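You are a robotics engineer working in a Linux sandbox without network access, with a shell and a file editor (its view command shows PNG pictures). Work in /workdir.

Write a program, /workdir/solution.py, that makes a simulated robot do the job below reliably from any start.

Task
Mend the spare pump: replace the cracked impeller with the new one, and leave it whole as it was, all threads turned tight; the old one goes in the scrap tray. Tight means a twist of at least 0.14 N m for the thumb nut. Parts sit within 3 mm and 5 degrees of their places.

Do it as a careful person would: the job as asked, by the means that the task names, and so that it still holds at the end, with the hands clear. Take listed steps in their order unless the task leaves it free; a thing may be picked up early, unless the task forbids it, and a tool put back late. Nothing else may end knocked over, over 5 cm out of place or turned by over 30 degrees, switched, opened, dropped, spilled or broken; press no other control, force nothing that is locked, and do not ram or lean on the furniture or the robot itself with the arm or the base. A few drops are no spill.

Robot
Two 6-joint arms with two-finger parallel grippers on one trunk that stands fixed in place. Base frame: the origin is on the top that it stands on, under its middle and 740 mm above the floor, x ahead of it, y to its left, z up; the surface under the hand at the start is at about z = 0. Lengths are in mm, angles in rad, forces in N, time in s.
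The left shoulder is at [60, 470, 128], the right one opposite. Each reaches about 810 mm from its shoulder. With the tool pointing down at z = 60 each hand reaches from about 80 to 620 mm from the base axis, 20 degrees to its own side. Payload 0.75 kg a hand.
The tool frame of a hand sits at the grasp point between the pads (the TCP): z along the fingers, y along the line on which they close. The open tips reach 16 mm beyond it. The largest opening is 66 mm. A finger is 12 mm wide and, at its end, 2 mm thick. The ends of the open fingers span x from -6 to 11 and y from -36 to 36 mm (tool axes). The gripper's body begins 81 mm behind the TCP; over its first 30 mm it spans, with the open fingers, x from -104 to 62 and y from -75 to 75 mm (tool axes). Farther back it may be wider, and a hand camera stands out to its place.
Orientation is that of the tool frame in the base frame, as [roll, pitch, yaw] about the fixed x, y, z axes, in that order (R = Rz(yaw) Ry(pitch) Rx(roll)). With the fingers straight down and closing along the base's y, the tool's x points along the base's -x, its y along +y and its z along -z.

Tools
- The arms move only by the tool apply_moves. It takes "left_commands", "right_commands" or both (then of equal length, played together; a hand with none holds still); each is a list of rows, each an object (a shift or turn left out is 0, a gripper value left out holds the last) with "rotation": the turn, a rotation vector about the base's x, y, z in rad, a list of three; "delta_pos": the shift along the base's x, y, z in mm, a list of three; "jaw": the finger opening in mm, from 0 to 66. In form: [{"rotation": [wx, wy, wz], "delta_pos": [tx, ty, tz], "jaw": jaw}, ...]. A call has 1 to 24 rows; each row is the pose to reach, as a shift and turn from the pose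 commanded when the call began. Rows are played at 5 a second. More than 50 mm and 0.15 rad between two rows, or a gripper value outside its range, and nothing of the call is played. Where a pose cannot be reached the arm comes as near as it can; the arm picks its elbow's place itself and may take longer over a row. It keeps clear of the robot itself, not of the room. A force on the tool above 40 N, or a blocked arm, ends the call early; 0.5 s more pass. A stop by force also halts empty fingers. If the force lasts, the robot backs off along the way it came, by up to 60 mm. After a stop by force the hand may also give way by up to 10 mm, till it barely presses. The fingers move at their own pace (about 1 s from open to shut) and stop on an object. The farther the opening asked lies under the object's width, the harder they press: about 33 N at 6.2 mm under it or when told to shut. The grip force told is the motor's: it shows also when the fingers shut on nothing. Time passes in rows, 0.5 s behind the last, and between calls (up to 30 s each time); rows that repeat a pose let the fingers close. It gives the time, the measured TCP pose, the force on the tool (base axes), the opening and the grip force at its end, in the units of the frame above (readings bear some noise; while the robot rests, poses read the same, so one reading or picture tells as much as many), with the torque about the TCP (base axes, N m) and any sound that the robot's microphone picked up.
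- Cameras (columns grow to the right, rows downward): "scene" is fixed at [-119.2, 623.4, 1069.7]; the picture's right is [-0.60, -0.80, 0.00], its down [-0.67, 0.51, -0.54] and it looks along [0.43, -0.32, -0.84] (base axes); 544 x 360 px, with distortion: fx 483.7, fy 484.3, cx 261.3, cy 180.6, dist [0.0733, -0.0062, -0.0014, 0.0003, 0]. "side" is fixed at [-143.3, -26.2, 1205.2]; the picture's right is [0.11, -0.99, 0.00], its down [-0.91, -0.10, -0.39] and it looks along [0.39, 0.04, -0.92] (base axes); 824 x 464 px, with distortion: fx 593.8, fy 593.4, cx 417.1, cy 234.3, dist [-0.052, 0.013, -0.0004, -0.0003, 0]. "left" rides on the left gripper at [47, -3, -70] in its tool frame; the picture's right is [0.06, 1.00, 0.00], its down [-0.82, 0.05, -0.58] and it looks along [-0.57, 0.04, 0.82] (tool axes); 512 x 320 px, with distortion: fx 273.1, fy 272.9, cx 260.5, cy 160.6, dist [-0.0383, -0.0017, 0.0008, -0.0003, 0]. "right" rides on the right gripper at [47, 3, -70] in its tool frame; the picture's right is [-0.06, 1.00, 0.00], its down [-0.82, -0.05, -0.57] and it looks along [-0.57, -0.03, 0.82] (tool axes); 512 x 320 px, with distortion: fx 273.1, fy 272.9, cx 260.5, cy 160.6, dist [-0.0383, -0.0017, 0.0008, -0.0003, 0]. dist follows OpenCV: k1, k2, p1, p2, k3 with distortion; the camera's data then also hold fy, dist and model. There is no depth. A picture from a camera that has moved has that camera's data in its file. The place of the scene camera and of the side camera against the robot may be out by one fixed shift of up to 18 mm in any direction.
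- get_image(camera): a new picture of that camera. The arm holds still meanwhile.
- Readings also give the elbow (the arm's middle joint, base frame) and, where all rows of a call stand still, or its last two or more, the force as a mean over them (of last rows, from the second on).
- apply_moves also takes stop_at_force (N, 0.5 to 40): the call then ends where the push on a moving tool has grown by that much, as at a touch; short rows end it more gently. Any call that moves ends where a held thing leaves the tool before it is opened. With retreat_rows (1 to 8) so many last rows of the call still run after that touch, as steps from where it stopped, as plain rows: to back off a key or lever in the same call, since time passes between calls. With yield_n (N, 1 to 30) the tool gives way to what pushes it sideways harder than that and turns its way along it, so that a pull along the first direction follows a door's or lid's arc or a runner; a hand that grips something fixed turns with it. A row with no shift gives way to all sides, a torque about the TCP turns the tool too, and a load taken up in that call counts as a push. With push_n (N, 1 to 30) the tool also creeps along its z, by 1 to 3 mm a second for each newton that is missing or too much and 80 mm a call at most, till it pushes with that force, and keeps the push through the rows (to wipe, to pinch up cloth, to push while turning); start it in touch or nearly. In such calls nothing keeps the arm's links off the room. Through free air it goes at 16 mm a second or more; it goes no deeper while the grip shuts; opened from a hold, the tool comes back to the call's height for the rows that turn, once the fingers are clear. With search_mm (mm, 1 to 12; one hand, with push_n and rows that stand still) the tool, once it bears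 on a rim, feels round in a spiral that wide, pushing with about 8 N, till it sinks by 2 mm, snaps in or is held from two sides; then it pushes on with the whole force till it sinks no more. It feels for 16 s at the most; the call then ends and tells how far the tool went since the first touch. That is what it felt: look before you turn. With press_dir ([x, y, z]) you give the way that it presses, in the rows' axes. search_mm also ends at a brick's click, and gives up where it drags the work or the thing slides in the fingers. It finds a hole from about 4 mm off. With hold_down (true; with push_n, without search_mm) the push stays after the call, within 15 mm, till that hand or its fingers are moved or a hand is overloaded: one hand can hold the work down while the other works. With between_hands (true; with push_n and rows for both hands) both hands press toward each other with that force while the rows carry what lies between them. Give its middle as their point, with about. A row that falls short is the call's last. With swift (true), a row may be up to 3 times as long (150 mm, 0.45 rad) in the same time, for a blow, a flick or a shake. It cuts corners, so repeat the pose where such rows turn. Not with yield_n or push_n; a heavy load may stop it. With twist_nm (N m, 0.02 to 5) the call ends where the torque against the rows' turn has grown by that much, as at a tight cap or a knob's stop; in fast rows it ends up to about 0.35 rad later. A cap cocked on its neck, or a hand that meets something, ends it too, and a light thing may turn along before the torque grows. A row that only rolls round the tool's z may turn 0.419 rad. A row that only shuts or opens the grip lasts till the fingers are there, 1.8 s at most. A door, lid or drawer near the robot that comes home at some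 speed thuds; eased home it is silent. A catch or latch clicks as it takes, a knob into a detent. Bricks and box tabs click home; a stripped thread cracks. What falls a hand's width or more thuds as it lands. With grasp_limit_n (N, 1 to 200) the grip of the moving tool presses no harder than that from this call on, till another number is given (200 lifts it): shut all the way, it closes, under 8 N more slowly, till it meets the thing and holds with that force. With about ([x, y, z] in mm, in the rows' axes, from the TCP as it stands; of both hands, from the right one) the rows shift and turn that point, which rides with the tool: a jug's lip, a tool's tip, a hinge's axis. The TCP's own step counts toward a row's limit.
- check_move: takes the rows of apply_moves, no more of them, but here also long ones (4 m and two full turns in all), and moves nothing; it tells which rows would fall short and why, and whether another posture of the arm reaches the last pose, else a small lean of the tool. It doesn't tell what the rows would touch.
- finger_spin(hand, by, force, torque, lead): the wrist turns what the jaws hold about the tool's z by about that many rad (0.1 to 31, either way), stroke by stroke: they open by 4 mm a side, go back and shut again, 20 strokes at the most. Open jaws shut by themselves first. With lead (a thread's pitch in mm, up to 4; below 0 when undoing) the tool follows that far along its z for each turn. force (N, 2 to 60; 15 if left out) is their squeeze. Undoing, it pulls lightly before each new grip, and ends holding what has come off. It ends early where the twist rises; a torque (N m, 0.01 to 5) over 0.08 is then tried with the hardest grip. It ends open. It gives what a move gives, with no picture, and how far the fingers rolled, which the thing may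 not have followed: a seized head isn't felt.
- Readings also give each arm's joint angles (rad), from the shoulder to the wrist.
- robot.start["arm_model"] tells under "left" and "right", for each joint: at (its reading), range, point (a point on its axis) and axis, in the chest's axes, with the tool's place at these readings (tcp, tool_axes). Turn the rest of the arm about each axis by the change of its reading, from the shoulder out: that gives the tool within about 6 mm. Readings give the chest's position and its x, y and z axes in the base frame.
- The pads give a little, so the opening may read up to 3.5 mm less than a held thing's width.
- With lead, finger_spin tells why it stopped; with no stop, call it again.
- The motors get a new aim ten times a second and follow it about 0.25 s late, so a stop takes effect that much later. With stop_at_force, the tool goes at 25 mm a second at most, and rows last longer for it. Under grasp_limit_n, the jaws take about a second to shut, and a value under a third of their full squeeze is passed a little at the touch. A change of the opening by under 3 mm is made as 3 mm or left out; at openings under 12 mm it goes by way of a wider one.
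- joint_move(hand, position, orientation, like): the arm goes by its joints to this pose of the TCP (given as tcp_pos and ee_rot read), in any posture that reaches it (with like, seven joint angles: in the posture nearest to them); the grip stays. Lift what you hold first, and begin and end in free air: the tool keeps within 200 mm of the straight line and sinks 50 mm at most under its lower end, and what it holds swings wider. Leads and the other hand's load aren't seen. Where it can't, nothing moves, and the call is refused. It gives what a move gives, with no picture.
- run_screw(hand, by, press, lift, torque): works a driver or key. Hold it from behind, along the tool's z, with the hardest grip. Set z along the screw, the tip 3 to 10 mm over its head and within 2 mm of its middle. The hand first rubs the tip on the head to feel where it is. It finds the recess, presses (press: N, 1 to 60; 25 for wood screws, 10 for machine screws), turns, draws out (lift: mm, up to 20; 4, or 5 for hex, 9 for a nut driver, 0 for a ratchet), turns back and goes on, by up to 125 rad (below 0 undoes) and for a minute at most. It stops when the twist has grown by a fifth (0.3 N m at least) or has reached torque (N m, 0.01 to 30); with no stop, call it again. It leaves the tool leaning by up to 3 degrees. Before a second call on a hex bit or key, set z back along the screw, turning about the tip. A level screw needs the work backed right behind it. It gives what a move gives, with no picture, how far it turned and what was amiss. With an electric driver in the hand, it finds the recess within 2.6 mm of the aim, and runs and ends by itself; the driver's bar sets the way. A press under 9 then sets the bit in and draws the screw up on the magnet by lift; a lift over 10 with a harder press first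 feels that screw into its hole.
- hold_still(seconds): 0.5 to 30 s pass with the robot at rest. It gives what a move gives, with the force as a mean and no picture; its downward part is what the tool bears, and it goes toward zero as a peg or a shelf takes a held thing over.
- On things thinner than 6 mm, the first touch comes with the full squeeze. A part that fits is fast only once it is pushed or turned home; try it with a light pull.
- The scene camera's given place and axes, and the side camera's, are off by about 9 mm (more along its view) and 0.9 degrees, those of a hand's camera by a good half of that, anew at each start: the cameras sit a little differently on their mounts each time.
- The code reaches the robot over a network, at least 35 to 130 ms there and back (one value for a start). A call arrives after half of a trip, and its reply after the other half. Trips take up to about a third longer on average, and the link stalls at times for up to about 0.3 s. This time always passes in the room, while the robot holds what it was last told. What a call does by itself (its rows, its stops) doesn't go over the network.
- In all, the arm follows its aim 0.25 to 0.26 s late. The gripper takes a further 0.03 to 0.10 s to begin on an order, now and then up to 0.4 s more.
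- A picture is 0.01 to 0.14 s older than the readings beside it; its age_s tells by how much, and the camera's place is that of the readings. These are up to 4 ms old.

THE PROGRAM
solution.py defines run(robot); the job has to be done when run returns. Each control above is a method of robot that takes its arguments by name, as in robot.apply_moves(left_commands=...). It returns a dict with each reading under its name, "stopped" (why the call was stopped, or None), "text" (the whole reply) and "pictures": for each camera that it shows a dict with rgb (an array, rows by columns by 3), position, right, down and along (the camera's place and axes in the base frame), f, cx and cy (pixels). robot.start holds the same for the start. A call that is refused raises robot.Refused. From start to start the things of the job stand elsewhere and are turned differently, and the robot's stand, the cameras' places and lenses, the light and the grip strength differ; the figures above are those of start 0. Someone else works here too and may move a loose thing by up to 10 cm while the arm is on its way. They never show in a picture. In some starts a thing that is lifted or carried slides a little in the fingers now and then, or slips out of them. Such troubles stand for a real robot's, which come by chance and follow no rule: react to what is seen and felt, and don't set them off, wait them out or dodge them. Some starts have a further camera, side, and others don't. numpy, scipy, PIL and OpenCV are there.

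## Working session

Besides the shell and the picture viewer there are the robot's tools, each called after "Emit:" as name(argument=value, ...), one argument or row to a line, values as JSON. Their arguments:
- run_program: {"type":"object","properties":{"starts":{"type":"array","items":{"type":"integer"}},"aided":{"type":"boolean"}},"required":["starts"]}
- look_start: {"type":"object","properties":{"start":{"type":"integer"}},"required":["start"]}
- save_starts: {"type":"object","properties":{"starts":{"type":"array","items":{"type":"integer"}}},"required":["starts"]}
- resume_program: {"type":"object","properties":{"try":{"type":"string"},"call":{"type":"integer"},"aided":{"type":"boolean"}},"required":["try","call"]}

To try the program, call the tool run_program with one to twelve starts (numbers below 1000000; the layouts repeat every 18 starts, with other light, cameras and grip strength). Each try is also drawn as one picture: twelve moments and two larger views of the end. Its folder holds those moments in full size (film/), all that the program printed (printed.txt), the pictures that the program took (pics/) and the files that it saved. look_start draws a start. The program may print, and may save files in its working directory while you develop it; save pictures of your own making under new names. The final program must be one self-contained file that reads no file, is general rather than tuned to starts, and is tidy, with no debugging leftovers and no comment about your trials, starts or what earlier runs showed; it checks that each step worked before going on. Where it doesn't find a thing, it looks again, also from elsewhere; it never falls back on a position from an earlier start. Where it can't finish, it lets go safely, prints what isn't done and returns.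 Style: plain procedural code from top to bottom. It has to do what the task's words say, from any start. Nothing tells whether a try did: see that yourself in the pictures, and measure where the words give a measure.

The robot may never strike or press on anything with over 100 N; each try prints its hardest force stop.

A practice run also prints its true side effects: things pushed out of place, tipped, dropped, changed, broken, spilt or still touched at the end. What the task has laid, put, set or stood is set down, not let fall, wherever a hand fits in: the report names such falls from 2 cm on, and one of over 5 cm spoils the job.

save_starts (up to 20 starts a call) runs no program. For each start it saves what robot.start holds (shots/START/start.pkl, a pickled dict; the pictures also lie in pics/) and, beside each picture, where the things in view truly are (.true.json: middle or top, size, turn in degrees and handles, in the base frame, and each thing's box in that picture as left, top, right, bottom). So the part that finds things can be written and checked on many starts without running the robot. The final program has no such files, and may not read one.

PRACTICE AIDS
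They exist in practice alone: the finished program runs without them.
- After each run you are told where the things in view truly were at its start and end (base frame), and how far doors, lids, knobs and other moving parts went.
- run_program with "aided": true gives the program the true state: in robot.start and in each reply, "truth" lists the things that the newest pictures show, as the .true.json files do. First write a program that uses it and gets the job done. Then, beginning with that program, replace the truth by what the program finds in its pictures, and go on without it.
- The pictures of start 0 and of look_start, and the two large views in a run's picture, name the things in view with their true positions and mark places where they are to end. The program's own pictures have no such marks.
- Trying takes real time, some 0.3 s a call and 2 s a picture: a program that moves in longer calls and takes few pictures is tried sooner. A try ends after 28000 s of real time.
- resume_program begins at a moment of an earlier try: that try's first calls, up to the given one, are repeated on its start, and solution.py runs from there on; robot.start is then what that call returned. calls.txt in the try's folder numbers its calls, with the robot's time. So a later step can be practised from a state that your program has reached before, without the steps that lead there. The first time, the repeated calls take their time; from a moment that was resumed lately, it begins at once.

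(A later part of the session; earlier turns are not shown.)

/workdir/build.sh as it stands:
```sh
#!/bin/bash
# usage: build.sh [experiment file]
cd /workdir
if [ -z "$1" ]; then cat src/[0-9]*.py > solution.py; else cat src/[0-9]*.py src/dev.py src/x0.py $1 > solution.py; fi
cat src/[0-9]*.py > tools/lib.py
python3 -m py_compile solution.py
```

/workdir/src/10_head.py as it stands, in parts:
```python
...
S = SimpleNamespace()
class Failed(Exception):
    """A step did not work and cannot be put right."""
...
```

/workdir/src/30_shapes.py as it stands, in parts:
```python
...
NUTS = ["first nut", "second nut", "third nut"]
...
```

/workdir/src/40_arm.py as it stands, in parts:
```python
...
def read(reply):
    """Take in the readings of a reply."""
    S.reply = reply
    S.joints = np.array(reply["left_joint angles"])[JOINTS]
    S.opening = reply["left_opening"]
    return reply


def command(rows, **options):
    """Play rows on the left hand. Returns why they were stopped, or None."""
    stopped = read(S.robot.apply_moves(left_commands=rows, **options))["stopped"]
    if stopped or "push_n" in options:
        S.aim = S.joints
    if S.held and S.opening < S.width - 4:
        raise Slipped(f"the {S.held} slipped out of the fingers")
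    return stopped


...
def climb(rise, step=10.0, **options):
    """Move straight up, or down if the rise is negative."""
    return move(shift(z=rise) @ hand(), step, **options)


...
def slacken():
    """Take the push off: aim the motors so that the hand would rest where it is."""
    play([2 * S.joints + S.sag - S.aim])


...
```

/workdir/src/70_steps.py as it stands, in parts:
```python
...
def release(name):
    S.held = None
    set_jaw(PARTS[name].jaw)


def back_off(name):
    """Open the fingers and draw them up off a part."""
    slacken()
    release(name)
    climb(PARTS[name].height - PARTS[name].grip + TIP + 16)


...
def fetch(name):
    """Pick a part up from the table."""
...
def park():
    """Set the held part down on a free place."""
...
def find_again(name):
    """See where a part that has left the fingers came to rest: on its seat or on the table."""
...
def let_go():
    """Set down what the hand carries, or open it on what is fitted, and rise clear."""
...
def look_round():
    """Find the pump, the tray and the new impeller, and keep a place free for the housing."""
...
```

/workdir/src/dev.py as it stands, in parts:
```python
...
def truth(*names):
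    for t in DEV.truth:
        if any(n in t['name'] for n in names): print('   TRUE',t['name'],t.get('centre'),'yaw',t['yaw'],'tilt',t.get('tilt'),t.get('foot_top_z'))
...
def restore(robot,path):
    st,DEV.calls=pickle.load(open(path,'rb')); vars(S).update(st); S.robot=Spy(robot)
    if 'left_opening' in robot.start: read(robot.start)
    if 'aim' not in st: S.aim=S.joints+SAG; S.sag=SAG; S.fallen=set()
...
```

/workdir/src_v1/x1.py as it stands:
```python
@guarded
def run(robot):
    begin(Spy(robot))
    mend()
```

```bash
cd /workdir && cat src/70_steps.py
```

```text
# ---------------------------------------------------------------- handling a part

def leaned(goal):
    """The pose with the fingers leaning outward by as little as brings it well into reach."""
    out = outward(goal[:3, 3])
    for angle in np.arange(0, 0.85, 0.04):
        pose = frame(turn([angle * np.sin(out), -angle * np.cos(out), 0]) @ goal[:3, :3], goal[:3, 3])
        joints = joints_for(pose)
        if joints is not None and joints[2] > 0.5:
            return pose
    raise Failed("a pose is out of the arm's reach")


def travel(goal, jaw=None):
    """Go up over everything, across and down to a pose. The wrist turns only where it has room."""
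    height = OVER_ALL + (PARTS[S.held].grip if S.held else TIP)
    start, now, twist = hand()[:3, 3], twist_of(hand()), twist_of(goal)

    def go_above(place, twist):
        go(leaned(hand_at([*place[:2], max(height, place[2])], np.clip(twist, -2.75, 2.75))))

    if norm(goal[:2, 3] - start[:2]) > 15 or abs(twist - now) > 0.4:
        if start[2] < height - 8:
            go_above(start, now)
        if abs(twist - now) > 0.4:
            if min(clearance(hand()[:3, 3], between, np.array(S.posts)) for between in np.linspace(now, twist, 30)) < 15:
                go_above(S.pump[:3, 3], now)
            if roll(now - twist):
                raise Failed("the hand met something as it turned")
        if goal[2, 3] < height - 8:
            go_above(goal[:3, 3], twist)
    go(goal, jaw=jaw)


def over(name, pose, twist, gap=6.0):
    """The hand over a standing part, with a gap between the part's top and the fingertips."""
    return hand_at(pose[:3, 3] + [0, 0, PARTS[name].height + gap + TIP], twist)


def grasp(name):
    """Shut the fingers. Returns whether they hold something as wide as the part."""
    S.width = set_jaw(0)
    return abs(S.width - PARTS[name].width) < 2.5


def release(name):
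    S.held = None
    set_jaw(PARTS[name].jaw)


def back_off(name):
    """Open the fingers and draw them up off a part."""
    slacken()
    release(name)
    climb(PARTS[name].height - PARTS[name].grip + TIP + 16)


def close_on(name, pose, twist):
    """Come down round a standing part and grip it. Returns whether that worked."""
    line_up(over(name, pose, twist))
    if lower_to(pose[2, 3] + PARTS[name].grip) and grasp(name):
        S.held, S.grip = name, inv(hand()) @ pose
        S.grip[1, 3] = 0
        return True
    back_off(name)
    return False


def fit_grip(view):
    """Measure how the held part sits between the pads."""
    pads = shift(z=10)
    shape = placed(PARTS[S.held].shape, inv(pads) @ S.grip)
    pose, share = fit_shape(view, shape, hand() @ pads, [0.01, 0.04, 0.08, 2.0, 0.4, 1.0], reaches=(10, 6, 4, 3, 2))
    if share > 0.5:
        S.grip = inv(hand()) @ pose @ inv(pads) @ S.grip


def height_over(level):
    """How far the held part's underside is above a level."""
    return (hand() @ S.grip)[2, 3] - level


def feel_down(level):
    """Lower the held part in short steps till it bears on something. Returns how far above the level it then is."""
    free = np.clip(S.reply["left_force"][2], 2, 4)
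    for _ in range(25):
        if climb(-np.clip(0.5 * height_over(level), 2.5, 5), 1.5) or S.reply["left_force"][2] > free + 4.5:
            break
        if height_over(level) < -12:
            break
    return height_over(level)


# ---------------------------------------------------------------- parts on the table

def tilt_of(pose):
    return np.arccos(np.clip(pose[2, 2], -1, 1))


def middle_of(name, pose):
    """The point of the table under a part."""
    return apply(pose, [0, 0, PARTS[name].middle if tilt_of(pose) > 0.5 else 0]) * [1, 1, 0]


def slide_on_table(view, shape, pose, reach, others):
    """The pose moved over the table to where the shape's outline meets the most contrast."""
    moved, eye = slide_onto_edges(view, shape, pose, reach, others), view.pose[:3, 3]
    moved[:3, 3] = eye + (moved[:3, 3] - eye) * (pose[2, 3] - eye[2]) / (moved[2, 3] - eye[2])
    return moved


def fit_resting(view, name, poses, reach):
    """Fit a part that rests near one of these poses. Returns its pose and how well it shows."""
    item, others, trials = PARTS[name], placed(pump_shape(), S.pump), []
    for pose in poses:
        spot = shift(*middle_of(name, pose))
        shape = placed(item.fallen if tilt_of(pose) > 0.5 else item.shape, inv(spot) @ pose)
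        moved, share = fit_shape(view, shape, slide_on_table(view, shape, spot, reach, others),
                                 [0.005, 0.005, 0.3, 5, 5, 0.2], others)
        trials.append((share, moved @ inv(spot) @ pose))
    share, pose = max(trials, key=lambda trial: trial[0])
    blue = np.median(sample(view.colour[..., 1], pixels(view, apply(pose, rings([0.7 * item.radius], [3]))))) < -0.05
    return pose, share if "impeller" not in name or blue == (name == "new impeller") else 0.0


def ways_to_rest(name, place, turns):
    """The poses in which a part may rest at a place; round parts lie on their side only once they have fallen."""
    item, here = PARTS[name], shift(*place[:2], 4 if in_tray(place) else 0)
    count = max(turns // item.symmetry, 1)
    poses = [here @ spin(2 * np.pi / item.symmetry * k / count) for k in range(count)]
    for tilt, height in item.tilts if name in S.fallen else []:
        lying = shift(z=height) @ frame(turn([0, tilt, 0])) @ shift(z=-item.middle)
        poses += [here @ spin(2 * np.pi * k / (turns // 2)) @ lying for k in range(turns // 2 if tilt < 3 else 1)]
    return poses


def likely_places(view, name, near, radius):
    """Places round a point where a picture shows the outline of a part, the best first."""
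    taken = [(*middle_of(other, pose)[:2], 12) for other, pose in S.places.items() if other not in (name, *S.fitted)]
    taken.append((*S.pump[:2, 3], 75))
    spots = TABLE[::9, ::9][(norm(TABLE[::9, ::9, :2] - near[:2], axis=2) < radius)]
    found = []
    for spot in spots[sample(view.blind, pixels(view, spots), 1) < 0.1]:
        pose, share = fit_resting(view, name, ways_to_rest(name, spot, 6), 24 * view.focal[0] / norm(spot - view.pose[:3, 3]))
        found.append((share, middle_of(name, pose)))
    places = []
    for share, place in sorted(found, key=lambda entry: -entry[0]):
        if share > 0.45 and all(norm(place[:2] - [x, y]) > gap for x, y, gap in taken):
            places.append(place)
            taken.append((*place[:2], 15))
    return places


def look_over(name, place):
    """Look at a place from close above. Returns whether the part is there, and notes its pose."""
    for gap in (70, 25):
        goal = over(name, shift(*place), 0, gap)
        twist, room = best_twist(goal[:3, 3], TWISTS, posts(name))
        if room < 5 or norm(place[:2] - S.shoulder) > 680:
            return False
        travel(leaned(hand_at(goal[:3, 3], twist)), PARTS[name].jaw)
        pose, share = fit_resting(look(), name, ways_to_rest(name, place, 24), 20)
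        if share < 0.6:
            return False
        S.places[name], place = pose, middle_of(name, pose)
        if name not in S.fallen:
            break
    return True


def locate(name):
    """Find a part on the table: where it was last, or else from higher up and from several sides."""
    S.correction, last = frame(), middle_of(name, S.places[name])
    if look_over(name, last):
        return
    for centre, height, radius in ((last, 215, 150), (S.pump[:3, 3], 290, 330)):
        for twist in (0.0, 2.1, -2.1):
            eye = viewpoint(centre, outward(centre) + twist, height)
            if clearance(eye[:3, 3], twist, np.array(S.posts)) > 15:
                travel(leaned(eye), 66)
                if any(look_over(name, place) for place in likely_places(look(), name, centre, radius)[:2]):
                    return
        S.fallen.add(name)
    raise Failed(f"the {name} was not found")


def twists_for(name, pose):
    """The twists of the wrist with which a standing part may be gripped."""
    if PARTS[name].symmetry > 4:
        return TWISTS
    if name == "housing":
        twists = heading(inv(S.pump) @ pose) + outward(S.pump[:3, 3]) + 0.9 + np.linspace(-1.2, 1.2, 7)
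    else:
        twists = heading(pose) + np.arange(4) * np.pi / 2
    return [twist for twist in wrap(twists - outward(pose[:3, 3])) if abs(twist) < 2.75]


def set_down(goal):
    """Bring the held part over a pose of the hand and lower it. Returns whether it came to bear there."""
    level = (goal @ S.grip)[2, 3]
    travel(shift(z=34) @ goal)
    go(shift(z=10) @ goal, 10)
    return feel_down(level) < 6


def turn_over(name):
    """Turn a fallen part toward upright: grip it aslant and put it down with the fingers slanting the other way.

    Where there is no room for that, it is only carried to a place with room.
    """
    pose, ways = S.places[name], []
    position = middle_of(name, pose) + [0, 0, 20.3]
    part = min(tilt_of(pose) / (SLANTS[0] - SLANTS[1]), 1)
    for slant, other in (SLANTS, SLANTS[::-1]):
        along = np.arctan2(-slant * pose[1, 2], -slant * pose[0, 2]) - outward(position)
        twists = TWISTS if tilt_of(pose) > 2.5 else [np.clip(wrap(along), -2.75, 2.75)]
        twist, room = best_twist(position, twists, posts(name), part * slant)
        ways.append((room if room > 8 else -99, twist, part * slant, part * other, part * other))
        twist, room = best_twist(position, twists, posts(name))
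        ways.append((room - 50, twist, 0, 0, slant))
    _, twist, slant, other, room_for = max(ways)
    travel(shift(z=35) @ slanted(hand_at(position, twist), slant), PARTS[name].jaw + 5)
    seen, share = fit_resting(look(), name, [pose], 16)
    pose = seen if share > 0.5 else pose
    goal = slanted(hand_at(middle_of(name, pose) + [0, 0, 20.3], twist), slant)
    line_up(shift(z=25) @ goal, 10, 1.0)
    lower_to(goal[2, 3] + 1)
    if grasp(name):
        S.held, S.grip = name, inv(hand()) @ pose
        climb(30)
        spot = free_spot(name, room_for)
        set_down(slanted(shift(z=20.3 - spot[2, 3]) @ spot, other))
        S.places[name] = hand() @ S.grip
    back_off(name)
    climb(15)


def fetch(name):
    """Pick a part up from the table."""
    for _ in range(10):
        locate(name)
        pose = S.places[name]
        if tilt_of(pose) > 0.5:
            turn_over(name)
            continue
        twist, room = best_twist(apply(pose, [0, 0, PARTS[name].grip]), twists_for(name, pose), posts(name))
        if room < -12:
            raise Failed(f"there is no room to grip the {name}")
        travel(over(name, pose, twist, 12))
        pose, share = fit_resting(look(), name, [pose], 10)
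        if share > 0.55 and close_on(name, pose, twist):
            del S.places[name]
            S.fallen.discard(name)
            climb(25)
            return
    raise Failed(f"the {name} could not be picked up")


def park():
    """Set the held part down on a free place."""
    name, S.correction = S.held, frame()
    for _ in range(4):
        spot = free_spot(name)
        if set_down(shift(*spot[:2, 3]) @ spin(heading(spot @ S.grip)) @ inv(S.grip)):
            break
        S.posts.append((*spot[:2, 3], 20, 20))
    else:
        raise Failed(f"the {name} could not be set down")
    pose = hand() @ S.grip
    S.places[name] = shift(*pose[:2, 3]) @ spin(heading(pose))
    back_off(name)
    pose, share = fit_resting(look(), name, [S.places[name]], 12)
    if share > 0.55:
        S.places[name] = pose
    else:
        S.fallen.add(name)


def in_tray(place):
    return S.tray is not None and np.all(np.abs(apply(inv(S.tray), place)[:2]) < [50, 35])


def find_tray():
    """Find the tray anew, from over its last place and then from over the pump."""
    S.correction, views = frame(), []
    for centre in [S.pump[:3, 3]] if S.tray is None else [(S.tray[:3, 3] + S.pump[:3, 3]) / 2, S.pump[:3, 3]]:
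        for twist in (twist_of(hand()), 2.4, 0.8, -0.8, -2.4):
            position = centre + [0, 0, 250]
            if clearance(position, twist, np.array(S.posts)) > 15:
                travel(leaned(hand_at(position, np.clip(twist, -2.7, 2.7))))
                views.append(look())
                tray = tray_in(views)
                if tray is not None:
                    S.tray = tray
                    return
    raise Failed("the scrap tray was not found")


def scrap():
    """Set the held impeller down in the tray, and see where it lies."""
    name = S.held
    find_tray()
    toward = apply(inv(S.tray), [*S.shoulder, 0])
    place = apply(S.tray, [*np.clip(toward[:2] / 20, [-20, -6], [20, 6]), 4 + PARTS[name].grip])
    goal = leaned(hand_at(place, best_twist(place, TWISTS, posts())[0]))
    travel(leaned(shift(z=45) @ goal))
    go(leaned(shift(z=18) @ goal), 10)
    if feel_down(4) > 14:
        raise Failed("the old impeller met something over the tray")
    pose = hand() @ S.grip
    S.places[name] = shift(*pose[:2, 3], 4) @ spin(heading(pose))
    slacken()
    release(name)
    go(leaned(shift(z=60) @ goal), 10)
    pose, share = fit_resting(look(), name, ways_to_rest(name, pose[:3, 3], 24), 15)
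    if share > 0.5:
        S.places[name] = pose
    find_tray()


# ---------------------------------------------------------------- parts on the pump

def seat_of(name):
    return S.pump @ S.seats[name]


def sweep(name):
    """The widest range of twists through which the hand can turn a nut."""
    twists = np.linspace(-2.7, 2.7, 55)
    position = apply(seat_of(name), [0, 0, PARTS[name].grip])
    runs = ndimage.label([clearance(position, twist, np.array(S.posts)) > 12 for twist in twists])[0]
    if not runs.any():
        raise Failed(f"there is no room to turn the {name}")
    free = twists[runs == 1 + np.bincount(runs)[1:].argmax()]
    return free[0], free[-1]


def on_seat(name):
    """Look at a part's place on the pump. Returns how far over its seat it sits, or None if it is not there."""
    item, view, others = PARTS[name], sight_pump(), placed(pump_shape(name), S.pump)
    pose, share = max((fit_shape(view, item.shape, seat_of(name) @ shift(z=rise), [0.005, 0.005, 0.1, 0.2, 0.2, 4], others)
                       for rise in np.arange(0, item.rest + 5, 3)), key=lambda trial: trial[1])
    if share < 0.55:
        S.fitted.pop(name, None)
        return None
    rise = pose[2, 3] - seat_of(name)[2, 3]
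    S.fitted[name] = shift(z=rise) @ S.seats[name]
    return rise


def grip_on_pump(name, twist):
    """Grip a part that sits on the pump."""
    S.correction, pose = S.at_pump, S.pump @ S.fitted[name]
    for _ in range(3):
        travel(over(name, pose, twist, 10), PARTS[name].jaw)
        sight_pump()
        if close_on(name, pose, twist):
            return
    raise Failed(f"the {name} could not be gripped")


def comes_off():
    """Pull the held nut straight up, lightly. Returns whether it followed."""
    slacken()
    start = hand()[2, 3]
    climb(15, 1.5, stop_at_force=15)
    return hand()[2, 3] - start > 5


def stroke(name, twist, **options):
    """Turn a gripped nut along its thread to this twist of the wrist. Returns why it was stopped, or None."""
    before, S.held = twist_of(hand()), None
    height = hand()[2, 3] + PITCH * (twist - before) / (2 * np.pi)
    stopped = roll(before - twist, hand_at([*seat_of(name)[:2, 3], height], 0), **options)
    rise = S.fitted[name][2, 3] - NUT_SEAT + PITCH * (twist_of(hand()) - before) / (2 * np.pi)
    S.fitted[name] = shift(z=np.clip(rise, 0, THREAD)) @ S.seats[name]
    return stopped


def regrip(name, twist):
    """Let go of a nut, turn the wrist back and grip it anew."""
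    release(name)
    goal = hand_at(apply(S.pump @ S.fitted[name], [0, 0, PARTS[name].grip]), 0)
    if not roll(twist_of(hand()) - twist, goal):
        S.sag = np.clip((S.sag + S.aim - S.joints) / 2, -0.025, 0.025)
        error = hand()[:3, 3] - goal[:3, 3]
        if norm(error[:2]) < 3.5 and abs(error[2]) < 4.5 and grasp(name):
            return
    back_off(name)
    grip_on_pump(name, twist)


def unscrew(name):
    """Turn a nut off its stud."""
    low, high = sweep(name)
    grip_on_pump(name, low)
    for _ in range(int(14 * 2 * np.pi / (high - low))):
        stroke(name, high)
        if S.fitted[name][2, 3] > NUT_SEAT + THREAD - 0.3:
            S.held, S.grip = name, inv(hand_down([0, 0, hand()[2, 3] - (S.pump @ S.fitted[name])[2, 3]], 0))
            if comes_off():
                del S.fitted[name]
                climb(25)
                return fit_grip(look())
            slacken()
        regrip(name, low)
    raise Failed(f"the {name} does not come off")


def note_shaft():
    """Take the turn of the square shaft from the vanes of the old impeller."""
    name, S.correction = "old impeller", S.at_pump
    for twist in (twist_of(hand()), 0.9, 0):
        travel(over(name, seat_of(name), twist, 20))
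        view = sight_pump()
        pose, share = max((fit_shape(view, PARTS[name].shape, seat_of(name) @ spin(yaw), [0.005, 0.005, 0.3, 0.5, 0.5, 0.5])
                           for yaw in np.arange(6) * np.pi / 12), key=lambda trial: trial[1])
        if share > 0.5:
            seat = S.seats[name] @ spin(heading(inv(seat_of(name)) @ pose))
            S.seats[name] = S.seats["new impeller"] = S.fitted[name] = seat
            return
    raise Failed("the old impeller does not show on the shaft")


def shaft_twist(name):
    """The twist with which to work on the pump's axis; on an impeller the fingers come down over two vanes."""
    twists = twists_for(name, seat_of(name)) if "impeller" in name else [0.9]
    return min(twists, key=lambda twist: abs(twist - 0.9))


def pull_off(name):
    """Lift the housing off its studs, or pull the cap or the impeller off the shaft."""
    item = PARTS[name]
    if name == "old impeller":
        note_shaft()
    grip_on_pump(name, shaft_twist(name))
    for _ in range(8):
        rise = height_over(seat_of(name)[2, 3])
        if rise > item.entry + 6:
            del S.fitted[name]
            return fit_grip(look())
        climb(max(item.entry + 12 - rise, 15), 3, stop_at_force=20 if name == "housing" else 38)
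    raise Failed(f"the {name} does not come off")


def over_seat(name, twist, height):
    """The pose of the hand, nearest to this twist, in which the held part is so high over its seat."""
    symmetry = PARTS[name].symmetry
    poses = [seat_of(name) @ spin(2 * np.pi * k / symmetry) @ shift(z=height) @ inv(S.grip) for k in range(symmetry)]
    return min(poses, key=lambda pose: abs(twist_of(pose) - twist))


def insert(name, twist, search=False):
    """Bring the held part onto its stud or shaft, as far as a light push takes it."""
    item, seat, S.correction = PARTS[name], seat_of(name)[:3, 3], S.at_pump
    for _ in range(5):
        travel(over_seat(name, twist, item.entry + 14))
        for _ in range(2):
            fit_grip(look() if name == "housing" else sight_pump())
            line_up(over_seat(name, twist, item.entry + 7), item.grip, 0.4)
        gap = feel_down(seat[2] + item.rest)
        if search or gap > 0.8:
            command([{}] * 4, push_n=np.clip(item.pushes[0], 10, 15), search_mm=4)
            gap = feel_down(seat[2] + item.rest)
        if gap < 1.8 and norm((hand() @ S.grip)[:2, 3] - seat[:2]) < 5:
            S.fitted[name] = shift(z=max(gap + item.rest, 0)) @ S.seats[name]
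            return
        climb(item.entry + 14 - height_over(seat[2]), 4, stop_at_force=25)
    raise Failed(f"the {name} does not go on")


def push_on(name):
    """Put the impeller, the cap or the housing on the pump. Returns whether it shows to be home."""
    pushes = PARTS[name].pushes
    if name in S.fitted:
        grip_on_pump(name, shaft_twist(name))
        pushes = pushes[-1:]
    else:
        fetch(name)
        insert(name, shaft_twist(name))
    for push in pushes:
        if command([{}] * 15, push_n=push) or height_over(seat_of(name)[2, 3]) < 0.5:
            break
    command([{}] * 4, push_n=2)
    S.fitted[name] = S.seats[name]
    back_off(name)
    rise = on_seat(name)
    if rise is None:
        find_again(name)
    return rise is not None and rise < 1.5


def start_thread(name):
    """Put a nut on its stud and turn it till it no longer lifts off."""
    low, high = sweep(name)
    if name in S.fitted:
        grip_on_pump(name, high)
        feel_down(NUT_SEAT + THREAD)
    else:
        fetch(name)
        insert(name, high - 0.06)
    for _ in range(4):
        roll(twist_of(hand()) - low, twist_nm=0.15)
        if not comes_off():
            S.fitted[name] = shift(z=THREAD - PITCH * (high - low) / (2 * np.pi)) @ S.seats[name]
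            return back_off(name)
        del S.fitted[name]
        insert(name, high - 0.06, search=True)
    raise Failed(f"the {name} does not take the thread")


def twist_felt():
    return S.reply["left_ft_torque"][2]


def run_down(name):
    """Spin a nut down to less than a turn over its seat."""
    low, high = sweep(name)
    grip_on_pump(name, high)
    while True:
        left = (S.fitted[name][2, 3] - NUT_SEAT - 0.6) * 2 * np.pi / PITCH
        if stroke(name, max(low, high - left), twist_nm=0.15):
            break
        S.idle.append(twist_felt())
        if left < high - low + 0.5:
            break
        regrip(name, high)
    back_off(name)


def tighten(name):
    """Turn a nut in short steps. Returns whether the twist, less the wrist's own friction, came well over the mark."""
    low, high = sweep(name)
    grip_on_pump(name, high)
    idle, felt, strained = max(np.median(S.idle or [0]), 0), [0, 0, 0], 0
    while twist_of(hand()) > low + 0.25 and np.mean(felt[-3:]) < TIGHT and strained < 16 and S.opening > S.width - 1.2:
        stroke(name, twist_of(hand()) - (0.2 if felt[-1] < 0.06 else 0.06 if felt[-1] < 0.16 else 0.02))
        felt.append(twist_felt() - idle)
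        strained += felt[-1] > 0.12
    back_off(name)
    return np.mean(felt[-3:]) >= TIGHT or (strained == 16 and np.mean(felt[-8:]) > 0.165)


def screw_on(name):
    """Put a nut on its stud, run it down and turn it tight. Returns whether it shows to be home."""
    start_thread(name)
    run_down(name)
    if not any(tighten(name) for _ in range(8)):
        raise Failed(f"the {name} does not turn tight")
    rise = on_seat(name)
    if rise is None or rise > 2:
        raise Failed(f"the {name} is tight but not down on the housing")
    return True


# ---------------------------------------------------------------- the job

def find_again(name):
    """See where a part that has left the fingers came to rest: on its seat or on the table."""
    lost = hand() @ S.grip
    S.fitted.pop(name, None)
    back_off(name)
    if norm(lost[:2, 3] - seat_of(name)[:2, 3]) > 15 or on_seat(name) is None:
        S.places[name] = shift(*lost[:2, 3])
        S.fallen.add(name)
        locate(name)


def take_off(name):
    """Take a part off the pump and set it down. Returns whether it is where it belongs."""
    if name in S.fitted:
        unscrew(name) if name in NUTS else pull_off(name)
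        scrap() if name == "old impeller" else park()
    elif name == "old impeller" and not in_tray(S.places[name][:3, 3]):
        fetch(name)
        scrap()
    return name != "old impeller" or in_tray(S.places[name][:3, 3])


def let_go():
    """Set down what the hand carries, or open it on what is fitted, and rise clear."""
    if S.held and S.held not in S.fitted:
        climb(20, stop_at_force=25)
        park()
    else:
        back_off(S.held or NUTS[0])


def see_through(step, name):
    """Do a step till it has worked: find the part again if it slips, and begin afresh if anything else goes wrong."""
    setbacks = 0
    for _ in range(8):
        try:
            if step(name):
                return
        except Slipped:
            find_again(name)
        except Failed:
            setbacks += 1
            if setbacks == 3:
                raise
            let_go()
    raise Failed(f"the {name} does not end up where it belongs")


def look_round():
    """Find the pump, the tray and the new impeller, and keep a place free for the housing."""
    views = find_pump(S.robot.start)
    survey(views)
    S.tray = tray_in(views)
    if S.tray is None:
        find_tray()
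    blue = blue_patches(views)
    S.places["new impeller"] = shift(*blue[0]) if blue else S.pump
    if not blue:
        locate("new impeller")
    S.places["housing"] = shift(*free_spot("housing")[:2, 3])


def withdraw():
    """Take the hand up and back to where it started."""
    S.correction = frame()
    travel(leaned(hand_at(S.pump[:3, 3] + [0, 0, 300], 0)))
    go(leaned(hand_at(S.robot.start["left_tcp_pos"], 0)))


def run(robot):
    steps = [(take_off, name, f"take the {name} off") for name in (*NUTS, "housing", "cap")]
    steps += [(take_off, "old impeller", "put the old impeller in the scrap tray")]
    steps += [(push_on, name, f"put the {name} on") for name in ("new impeller", "cap", "housing")]
    steps += [(screw_on, name, f"turn the {name} tight") for name in NUTS]
    try:
        begin(robot)
        look_round()
        while steps:
            see_through(*steps[0][:2])
            steps.pop(0)
        print("Done: the new impeller is in, the pump is closed and tight, and the old impeller is in the tray.")
        withdraw()
    except (Failed, robot.Refused) as trouble:
        print(f"Stopped: {trouble}. Not done: {'; '.join(text for _, _, text in steps) or 'withdraw the hand'}.")
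        try:
            let_go()
            climb(40, stop_at_force=20)
        except (Failed, robot.Refused) as trouble:
            print(f"The hand could not get clear: {trouble}.")
```

```bash
cd /workdir && cat src/dev.py src/x0.py src/x1.py src/x2.py; ls tools runs | head -100; cat tools/tr.sh tools/sum.py tools/show.py
```

```text
# ================================================================ DEV
import pickle, time as _time, os, traceback
np.set_printoptions(precision=2, suppress=True, linewidth=200)
DEV=SimpleNamespace(n=0,calls=0,log=[],truth={},verbose=True)
_say=print
def print(*a,**k):
    with open('trace.txt','a') as f: _say(*a,**k,file=f)
class Spy:
    def __init__(s,robot): s._r=robot; s.start=robot.start; s.Refused=robot.Refused
    def __getattr__(s,name):
        f=getattr(s._r,name)
        def g(**kw):
            r=f(**kw); DEV.calls+=1
            if name=='get_image': DEV.pic=r['pictures'][kw['camera']]
            if r.get('truth') is not None: DEV.truth=r['truth']
            extra=[l for l in r['text'].split('\n') if not l.startswith(('time:','left_','right_','chest','taken','left joints allow'))]
            extra=[l for l in extra if 'changed by as much as was asked' not in l and not l.startswith('stops so far')]
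            if extra: print('   #%d'%DEV.calls,name,'|',' / '.join(extra))
            return r
        return g
def truth(*names):
    for t in DEV.truth:
        if any(n in t['name'] for n in names): print('   TRUE',t['name'],t.get('centre'),'yaw',t['yaw'],'tilt',t.get('tilt'),t.get('foot_top_z'))
def status(tag=''):
    h=hand(); r=S.reply
    print('   #%d t%.0f'%(DEV.calls,r['time']),tag,'hand',apply(inv(S.pump),h[:3,3]),'lean',np.degrees(h[:2,2]),'yaw%.1f'%np.degrees(hand_yaw(h)),'F',r['left_force'],'Tz',r['left_ft_torque'][2],'jaw',r['left_opening'],'lead',difference(true_pose(S.aim),h)[3:].round(1))
def state(): return {k:v for k,v in vars(S).items() if k not in('robot',)}
def checkpoint(name):
    pickle.dump((state(),DEV.calls),open('ck_%s.pkl'%name,'wb')); print('CK',name,end=' ')
def restore(robot,path):
    st,DEV.calls=pickle.load(open(path,'rb')); vars(S).update(st); S.robot=Spy(robot)
    if 'left_opening' in robot.start: read(robot.start)
    if 'aim' not in st: S.aim=S.joints+SAG; S.sag=SAG; S.fallen=set()
_look=look
def look():
    v=_look(); v.call=DEV.calls
    DEV.log.append(dict(call=DEV.calls,pic=DEV.pic,state=pickle.loads(pickle.dumps({k:x for k,x in state().items() if k not in('reply','sightings','model','room','views','posts')})),fits=[],truth=DEV.truth))
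    return v
_fit_shape=fit_shape
def fit_shape(view,shape,pose,slack,others=(),reaches=(6,4,3,2),prior=None):
    p,q=_fit_shape(view,shape,pose,slack,others,reaches,prior)
    if DEV.log and getattr(view,'call',None)==DEV.log[-1]['call'] and reaches[-1]<=2:
        DEV.log[-1]['fits'].append((q,edges_in_view(view,shape,p,others)[1].astype(np.float32),inv(view.pose)@p))
    return p,q
_fit_pump=fit_pump
def fit_pump(view,pose,*a,**k):
    p,q=_fit_pump(view,pose,*a,**k); d=difference(p@shift(z=120),pose@shift(z=120))
    if DEV.verbose: print('   #%d pump fit %.2f'%(DEV.calls,q),np.degrees(d[:3]),d[3:])
    return p,q
def finish():
    pickle.dump(DEV.log,open('log.pkl','wb'))
def guarded(f):
    def run(robot):
        DEV.log=[]; DEV.calls=0
        try: f(robot)
        except Exception as e: print(traceback.format_exc()); _say('EXC at',DEV.calls,repr(e))
        finish()
    return run
def _trace(name,show=lambda r:'',ck=False):
    f=globals()[name]
    def g(*a,**k):
        if ck:
            checkpoint('%d'%DEV.calls); print('==',name,*[x for x in a if isinstance(x,str)],S.held or '')
            if name=='find_again': print('SLIP',a[0],'at',(hand()@S.grip)[:3,3],'rel',(inv(S.pump)@hand()@S.grip)[:2,3])
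        r=f(*a,**k)
        if not ck: status('%s%s %s'%(name,tuple(np.round(x,2).item() for x in a if isinstance(x,(int,float))),show(r)))
        return r
    globals()[name]=g
for _n in ('unscrew','park','pull_off','scrap','push_on','screw_on','tighten','find_again','turn_over','let_go'): _trace(_n,ck=True)
for _n in ('line_up','roll'): _trace(_n,lambda r:r or '')
for _n in ('lower_to','grasp','feel_down','comes_off'): _trace(_n,lambda r:np.round(float(r),1))
def _quiet(name,show):
    f=globals()[name]
    def g(*a,**k):
        r=f(*a,**k)
        if not DEV.mute: print('   #%d'%DEV.calls,name,*show(r,*a))
        return r
    globals()[name]=g
_quiet('fit_grip',lambda r,v:('share %.2f'%DEV.log[-1]['fits'][-1][0] if DEV.log[-1]['fits'] else 'none',S.grip[:3,3],'tilt',np.degrees(S.grip[:2,2]),'yaw %.1f'%np.degrees(heading(inv(S.grip)))))
_quiet('fit_resting',lambda r,v,n,p,*a:(n,'share %.2f'%r[1],r[0][:3,3],'moved',middle_of(n,r[0])-middle_of(n,p[0]),'tilt %.0f yaw %.1f'%(np.degrees(tilt_of(r[0])),np.degrees(heading(r[0])))))
_quiet('on_seat',lambda r,n:(n,'rise',r,'shares',np.array([f[0] for f in DEV.log[-1]['fits']])))
_quiet('tray_in',lambda r,v:(len(v),None if r is None else (r[:2,3],'%.0f'%np.degrees(heading(r)))))

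DEV.mute=False
_lp=likely_places
def likely_places(*a):
    DEV.mute=True; r=_lp(*a); DEV.mute=False; print('   likely',a[1],[p[:2] for p in r[:4]]); return r
_fi=Failed.__init__
def _finit(s,*a):
    _fi(s,*a)
    if not isinstance(s,Slipped): print('   #%d FAILED'%DEV.calls,*a,'<-',' '.join(f.name for f in traceback.extract_stack()[-7:-1] if f.name!='g'))
Failed.__init__=_finit
_run=run
@guarded
def run(robot):
    _run(Spy(robot))
@guarded
def run(robot):
    restore(robot,'/workdir/runs/031_start9/ck_63.pkl')
    S.aim=S.joints
    see_through(lambda n:(_ for _ in ()).throw(Slipped()) if S.held else True,'first nut')
    truth('nut')
    fetch('first nut')
    park(); truth('nut')
runs:
002_start1
003_start0
004_start0
005_start0
005_start3
006_start0
007_start0
008_start0
009_start0
009_start3
010_start0
011_start0
012_start0
013_start0
014_start0
015_start0
016_start0
017_start0
018_start0
019_start0
020_start0
021_start0
022_start0
022_start1
022_start2
022_start3
022_start4
022_start5
022_start6
022_start7
022_start8
023_start10
023_start11
023_start12
023_start13
023_start14
023_start15
023_start16
023_start17
023_start9
024_start0
025_start0
026_start0
027_start0
028_start0
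029_start0
030_start0
030_start1
030_start2
030_start3
031_start13
031_start14
031_start16
031_start17
031_start4
031_start5
031_start8
031_start9
032_start13
033_start13
034_start14
035_start14
036_start9

tools:
Ts.pkl
base.py
col.py
fing1.py
fric.py
g2.py
g3.py
g4.py
g5.py
g6.py
geo1.py
geofit.py
kin1.py
lib.py
mos.py
obs.py
sheet.py
show.py
sum.py
t_cand.py
t_nut.py
t_ret.py
t_ret2.py
t_sur.py
tr.sh
vis.py
#!/bin/bash
# tr.sh RUN from to
awk -v a=$2 -v b=$3 '{ if (match($0,/(#|CK )[0-9]+/)) { s=substr($0,RSTART,RLENGTH); gsub(/[^0-9]/,"",s); n=s+0 } if (n>=a && n<=b) print }' /workdir/runs/$1/trace.txt | grep -v "| stops so far: [0-9]*, the hardest at [0-9]* N$" | sed 's/  */ /g' | cut -c1-${4:-190}
import sys,re,glob
for d in sorted(sum([glob.glob(f'/workdir/runs/{a}*') for a in sys.argv[1:]],[]),key=lambda d:(d.split('/')[-1][:3],int(d.split('start')[-1]))):
    L=open(d+'/trace.txt').read().split('\n'); out=[]; tz=None; cur=''
    for l in L:
        m=re.match(r'CK (\d+) == (\w+) ?(.*)',l)
        if m:
            cur=m.group(2)
            if cur=='tighten': tz=[]; out.append(tz)
            else: tz=None
            if cur in('turn_over','let_go'): out.append(cur+m.group(1))
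        elif 'roll(' in l and tz is not None and 'jaw 1' in l or (tz is not None and 'roll(' in l and 'jaw 20' in l): tz.append(int(round(100*float(re.search(r'Tz (\S+)',l).group(1)))))
        elif l.startswith('SLIP'): out.append(re.sub(r'\s+',' ',l)[:70]+' after '+prev)
        elif 'passed its limit' in l: out.append('FORCE '+l.split()[0]+' '+cur+' '+re.search(r'at \d+ N',l).group(0))
        elif 'went since' in l: out.append('search'+l.split()[0]+re.search(r'\[.*?\]',l).group(0).replace(' ',''))
        elif 'heard' in l and not re.search('heard: (pop|snap)',l): out.append(l.strip()[:60])
        elif 'on_seat' in l:
            r=l.split('rise ')[1].split()[0]; out.append('r%.1f'%float(r) if r!='None' else 'rNONE'+l.split()[0])
        elif 'likely' in l: out.append('WIDE')
        elif re.search(r'(grasp\(\)|lower_to\(.*?\)) 0.0',l): out.append('MISS'+l.split()[0])
        elif 'FAILED' in l or 'Error' in l or 'Refused' in l or l.startswith(('Stopped','The hand')): out.append(l.strip()[:150])
        elif l.startswith('Done'): out.append('DONE')
        if m and cur!='find_again': prev=cur+m.group(1)
    print(d.split('/')[-1],' '.join(('T%d'%len(o)+str(o[-4:]).replace(' ','')) if isinstance(o,list) else o for o in out))
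"""show.py RUN out cols zoom crop(x0,y0,x1,y1|-) calls... : pictures with fit overlays"""
import sys,pickle; sys.path.insert(0,'/workdir/tools')
from sheet import *
run,out,cols,z,crop=sys.argv[1:6]; z=float(z)
L=pickle.load(open(f'/workdir/runs/{run}/log.pkl','rb')); ims=[]
for c in sys.argv[6:]:
    raw=c.endswith('r'); c=int(c.rstrip('r'))
    l=min(L,key=lambda l:abs(l['call']-c))
    im=cv2.resize(l['pic']['rgb'][:,:,::-1],None,fx=z,fy=z,interpolation=cv2.INTER_CUBIC)
    if not raw:
      for (q,uv,_),col in zip(l['fits'][::-1][:3],[(0,255,0),(255,0,255),(255,255,0)]):
        for u in uv: cv2.circle(im,tuple(int(v) for v in np.round(((u+0.5)*z-0.5)*16)),14,col,-1,cv2.LINE_AA,4)
    if crop!='-':
        x0,y0,x1,y1=[int(int(v)*z) for v in crop.split(',')]; im=im[y0:y1,x0:x1].copy()
    cv2.putText(im,'#%d '%l['call']+' '.join('%.2f'%f[0] for f in l['fits'][-4:]),(5,im.shape[0]-8),0,0.6,(0,255,255),2); ims.append(im)
cv2.imwrite(f'/workdir/view/{out}.png',sheet(ims,int(cols),ims[0].shape[1]))
```

```bash
cd /workdir && python3 - <<'EOF'
import re
p='src/70_steps.py'; s=open(p).read()
s=s.replace('''    """Open the fingers and draw them up off a part."""
    slacken()
    release(name)
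''','''    """Open the fingers and draw them up off a part."""
    S.held = None
    slacken()
    release(name)
''')
old=s[s.index('def let_go():'):s.index('def look_round():')]
new='''def let_go():
    """Get the hand empty and clear: set down what it carries, open it on what is fitted, or find what it has lost."""
    if S.held and has_slipped():
        find_again(S.held)
    elif S.held and S.held not in S.fitted:
        climb(20, stop_at_force=25)
        park()
    else:
        back_off(S.held or NUTS[0])


def see_through(step, name):
    """Do a step till it has worked, beginning afresh where the part slips or anything else goes wrong."""
    setbacks = 0
    for attempt in range(10):
        try:
            if attempt:
                let_go()
            if step(name):
                return
        except Failed as trouble:
            setbacks += not isinstance(trouble, Slipped)
            if setbacks == 3:
                raise
    raise Failed(f"the {name} does not end up where it belongs")


'''
s=s.replace(old,new)
open(p,'w').write(s)
p='src/40_arm.py'; s=open(p).read()
s=s.replace('''def command(rows, **options):''','''def has_slipped():
    return S.opening < S.width - 4


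def command(rows, **options):''')
s=s.replace("if S.held and S.opening < S.width - 4:","if S.held and has_slipped():")
open(p,'w').write(s)
EOF
cat > src/x2.py <<'EOF'
@guarded
def run(robot):
    restore(robot,'/workdir/runs/031_start9/ck_63.pkl')
    S.aim=S.joints
    let_go()
    truth('nut')
    fetch('first nut')
    park(); truth('nut')
EOF
./build.sh src/x2.py
```

```text
(no output)
```

Emit:
resume_program(
  try="031_start9",
  call=63,
  aided=true,
)

```text
start 9: the program ran to its end; ended at 165 s after 36 calls; force stops 0; side effects: none; picture: runs/037_start9/film.png
truly, at the start (base frame, mm): new impeller middle [345.0, 28.0, 11.0], turned 47.0 degrees; pump housing middle [195.0, 50.0, 117.0], turned -90.0 degrees; thumb nut middle [248.0, 50.0, 132.0], turned -90.0 degrees; thumb nut middle [180.0, 94.0, 132.0], turned -90.0 degrees; thumb nut middle [180.0, 6.0, 132.0], turned -90.0 degrees; scrap top [185.0, -170.0, 4.0], turned -90.0 degrees; scrap tray middle [185.0, -170.0, 14.0], turned -90.0 degrees; leaflet middle [419.0, 428.0, 133.0], turned -82.0 degrees
truly, at the end (base frame, mm): new impeller middle [345.0, 28.0, 11.0], turned 47.0 degrees; pump housing middle [195.0, 50.0, 117.0], turned -90.0 degrees; thumb nut middle [69.0, 119.0, 8.0], turned -43.0 degrees; thumb nut middle [180.0, 94.0, 132.0], turned -90.0 degrees; thumb nut middle [180.0, 6.0, 132.0], turned -90.0 degrees; scrap top [185.0, -170.0, 4.0], turned -90.0 degrees; scrap tray middle [185.0, -170.0, 14.0], turned -90.0 degrees
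```

```bash
cd /workdir && tools/tr.sh 037_start9 0 1000 220
```

```text
CK 63 == let_go first nut
CK 64 == park first nut
 #66 t129 roll(-1.35,) hand [129.16 79.51 196.84] lean [0.39 0.22] yaw101.2 F [0.1, -0.7, 0.3] Tz -0.03 jaw 19.7 lead [1.3 0.4 8.3]
 #73 t139 feel_down(0.0,) -0.6 hand [-133.53 69.19 21.54] lean [0.85 2.05] yaw64.5 F [-0.5, -0.8, 9.2] Tz 0.04 jaw 19.7 lead [ 0.2 0.3 -1.1]
 #77 fit_resting first nut share 0.96 [ 59.18 117.97 0. ] moved [0.95 0.7 0. ] tilt 0 yaw 69.4
 TRUE thumb nut [68.0, 122.0, 8.0] yaw -46.0 tilt 0 [0.0, 16.0]
 TRUE thumb nut [180.0, 94.0, 132.0] yaw -90.0 tilt 0 [124.0, 140.0]
 TRUE thumb nut [180.0, 6.0, 132.0] yaw -90.0 tilt 0 [124.0, 140.0]
 #79 fit_resting first nut share 0.85 [ 58.57 117.56 -0. ] moved [-0.62 -0.4 -0. ] tilt 0 yaw 1.5
 #82 fit_resting first nut share 0.97 [ 58.88 117.74 -0.01] moved [0.31 0.17 0. ] tilt 0 yaw -6.1
 #84 t150 line_up() hand [-132.75 69.91 37.57] lean [0.04 0.23] yaw64.1 F [0.3, 2.2, 1.7] Tz 0.05 jaw 30.7 lead [ 0.9 -0.5 2. ]
 #87 t152 lower_to(21.99,) 1.0 hand [-131.96 69.39 21.86] lean [ 0.26 -0.29] yaw64.3 F [0.5, -1.3, 3.0] Tz 0.01 jaw 30.7 lead [ 0.2 -0. -0.4]
 #88 t154 grasp() 1.0 hand [-132.27 69.36 21.39] lean [ 0.18 -0.4 ] yaw64.4 F [-0.8, -0.6, 7.3] Tz -0.04 jaw 19.3 lead [ 0.5 -0. 0.1]
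CK 89 == park first nut
 #95 t161 feel_down(0.0,) 1.4 hand [-132.97 66.46 22.8 ] lean [ 0.26 -0.69] yaw64.7 F [-0.2, -0.2, 7.3] Tz -0.01 jaw 19.3 lead [ 0.3 1.3 -0.3]
 #99 fit_resting first nut share 0.99 [ 59.62 114.57 0.02] moved [0.35 0.36 0. ] tilt 0 yaw -12.7
 TRUE thumb nut [69.0, 119.0, 8.0] yaw -43.0 tilt 0 [0.0, 16.0]
 TRUE thumb nut [180.0, 94.0, 132.0] yaw -90.0 tilt 0 [124.0, 140.0]
 TRUE thumb nut [180.0, 6.0, 132.0] yaw -90.0 tilt 0 [124.0, 140.0]
```

View /workdir/runs/037_start9/film.png

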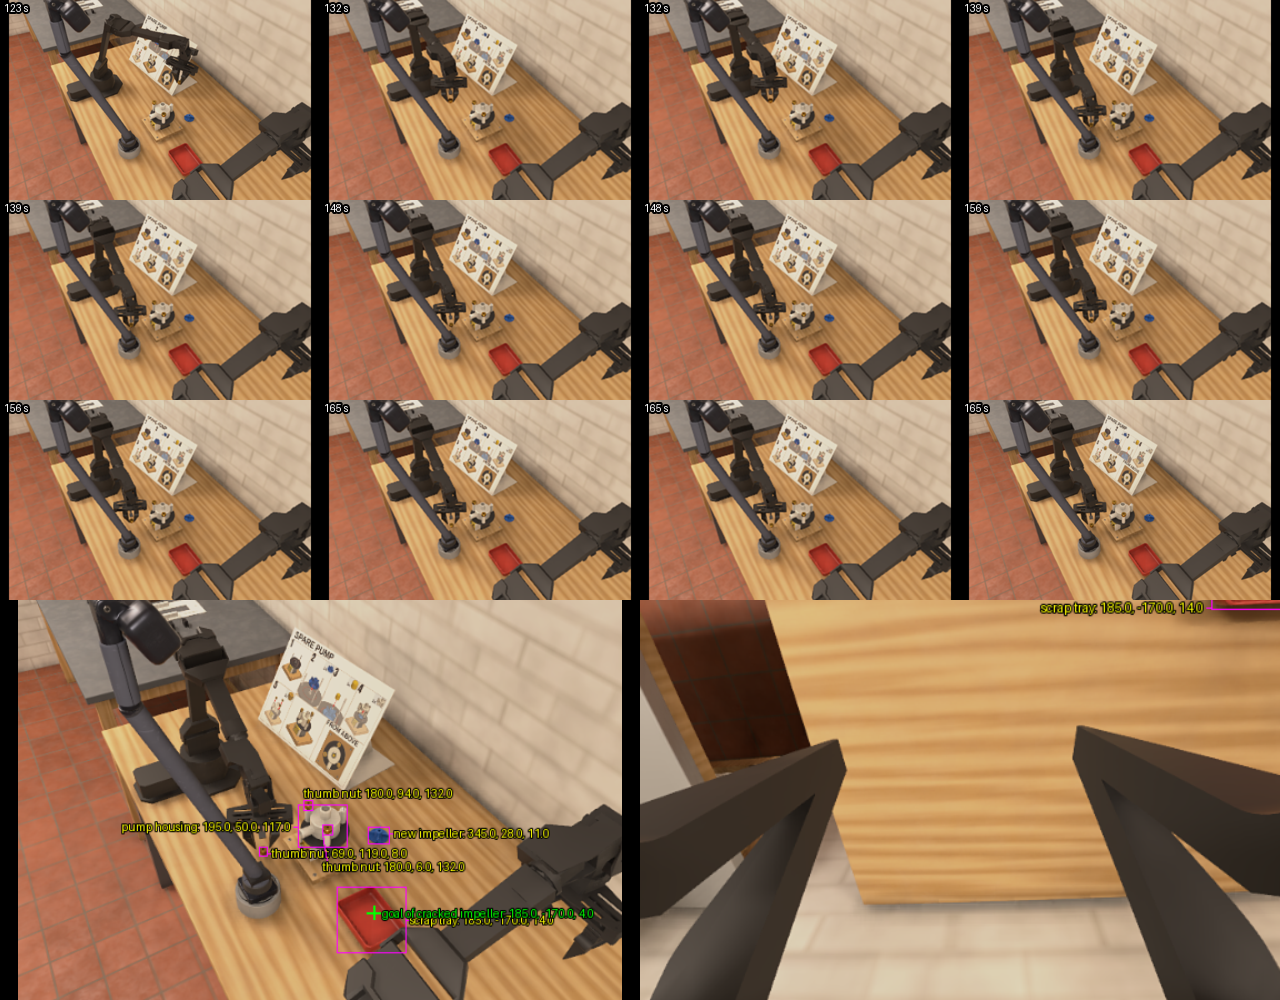

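```bash
cd /workdir && tools/tr.sh 031_start9 50 70 220; sed -n 55,68p runs/031_start9/calls.txt | cut -c1-200; cat runs/036_start9/trace.txt | tail -30; head -5 runs/037_start9/calls.txt | cut -c1-200
```

```text
 #51 t102 roll(5.6, 1.29) hand [ 49.92 0.95 148.58] lean [-0.12 0.5 ] yaw132.7 F [1.5, -3.5, -0.1] Tz 0.03 jaw 29.8 0.1
 #52 t103 grasp() 1.0 hand [ 48.05 0.11 148.58] lean [-0.18 0.48] yaw132.2 F [1.8, -4.0, 0.0] Tz -0.01 jaw 19.3 32.5
 #53 t107 roll(-5.6, 0.71) hand [ 48.38 -0.34 149.77] lean [-0.58 0.19] yaw92.8 F [1.7, -5.2, 5.1] Tz 0.0 jaw 19.3 33.1
 #55 t111 roll(5.6, -0.35) hand [ 50.27 2.11 149.19] lean [-0.03 0.85] yaw133.1 F [1.9, -5.2, 1.6] Tz 0.02 jaw 30.2 0.0
 #56 t113 grasp() 1.0 hand [ 47.68 0.3 149.18] lean [-0.17 0.61] yaw132.5 F [2.2, -6.7, 1.0] Tz 0.03 jaw 19.7 33.4
 #57 t116 roll(-5.59, 0.71) hand [ 47.55 0.7 149.46] lean [-0.62 0.73] yaw92.6 F [0.9, -4.3, 3.3] Tz 0.04 jaw 19.7 33.3
 #58 t119 comes_off(16, 15) 1.0 hand [ 48.36 2.93 159.08] lean [-0.92 1.28] yaw93.1 F [-0.5, 0.0, -2.6] Tz 0.0 jaw 19.7 32.4
 #60 fit_grip share 0.86 [ 0.56 0.39 22.16] tilt [-2.14 0.1 ] yaw 176.5
CK 60 == park first nut
 #61 t122 roll(1.45,) hand [ 48.06 3.5 192.98] lean [-1.97 0.97] yaw10.6 F [-0.7, 2.3, -1.4] Tz 0.03 jaw 19.7 33.0
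 #63 apply_moves | stopped in row 6 (left hand): the held thing left the tool; the commanded pose is now the measured one
CK 63 == find_again first nut first nut
SLIP first nut at [325.41 117.16 44.73] from pump 153.49473115335968
 #67 t130 roll(0.44,) hand [131.54 75.39 185.35] lean [-0.43 -0.48] yaw-1.1 F [-0.2, -0.1, -2.7] Tz 0.01 jaw 30.0 0.0
55 111.3 s apply_moves
56 112.7 s apply_moves
57 116.1 s apply_moves
58 118.9 s apply_moves
59 120.1 s apply_moves
60 120.2 s get_image
61 121.7 s apply_moves
62 123.1 s apply_moves
63 124.9 s apply_moves
64 126.5 s apply_moves
65 127.6 s apply_moves
66 129.0 s apply_moves
67 130.0 s apply_moves
68 130.8 s apply_moves

During handling of the above exception, another exception occurred:

Traceback (most recent call last):
  File "solution.py", line 1618, in run
    try: f(robot)
         ~^^^^^^^
  File "solution.py", line 1661, in run
    see_through(lambda n:(_ for _ in ()).throw(Slipped()) if S.held else True,'first nut')
    ~~~~~~~~~~~^^^^^^^^^^^^^^^^^^^^^^^^^^^^^^^^^^^^^^^^^^^^^^^^^^^^^^^^^^^^^^^^^^^^^^^^^^^
  File "solution.py", line 1513, in see_through
    find_again(name)
    ~~~~~~~~~~^^^^^^
  File "solution.py", line 1628, in g
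    r=f(*a,**k)
  File "solution.py", line 1478, in find_again
    back_off(name)
    ~~~~~~~~^^^^^^
  File "solution.py", line 969, in back_off
    slacken()
    ~~~~~~~^^
  File "solution.py", line 564, in slacken
    play([2 * S.joints + S.sag - S.aim])
    ~~~~^^^^^^^^^^^^^^^^^^^^^^^^^^^^^^^^
  File "solution.py", line 486, in play
    stopped = command(rows, **options)
  File "solution.py", line 472, in command
    raise Slipped(f"the {S.held} slipped out of the fingers")
<run_path>.Slipped: the first nut slipped out of the fingers

1 3.8 s apply_moves
2 7.2 s apply_moves
3 8.8 s apply_moves
4 8.9 s get_image
5 10.6 s apply_moves
```

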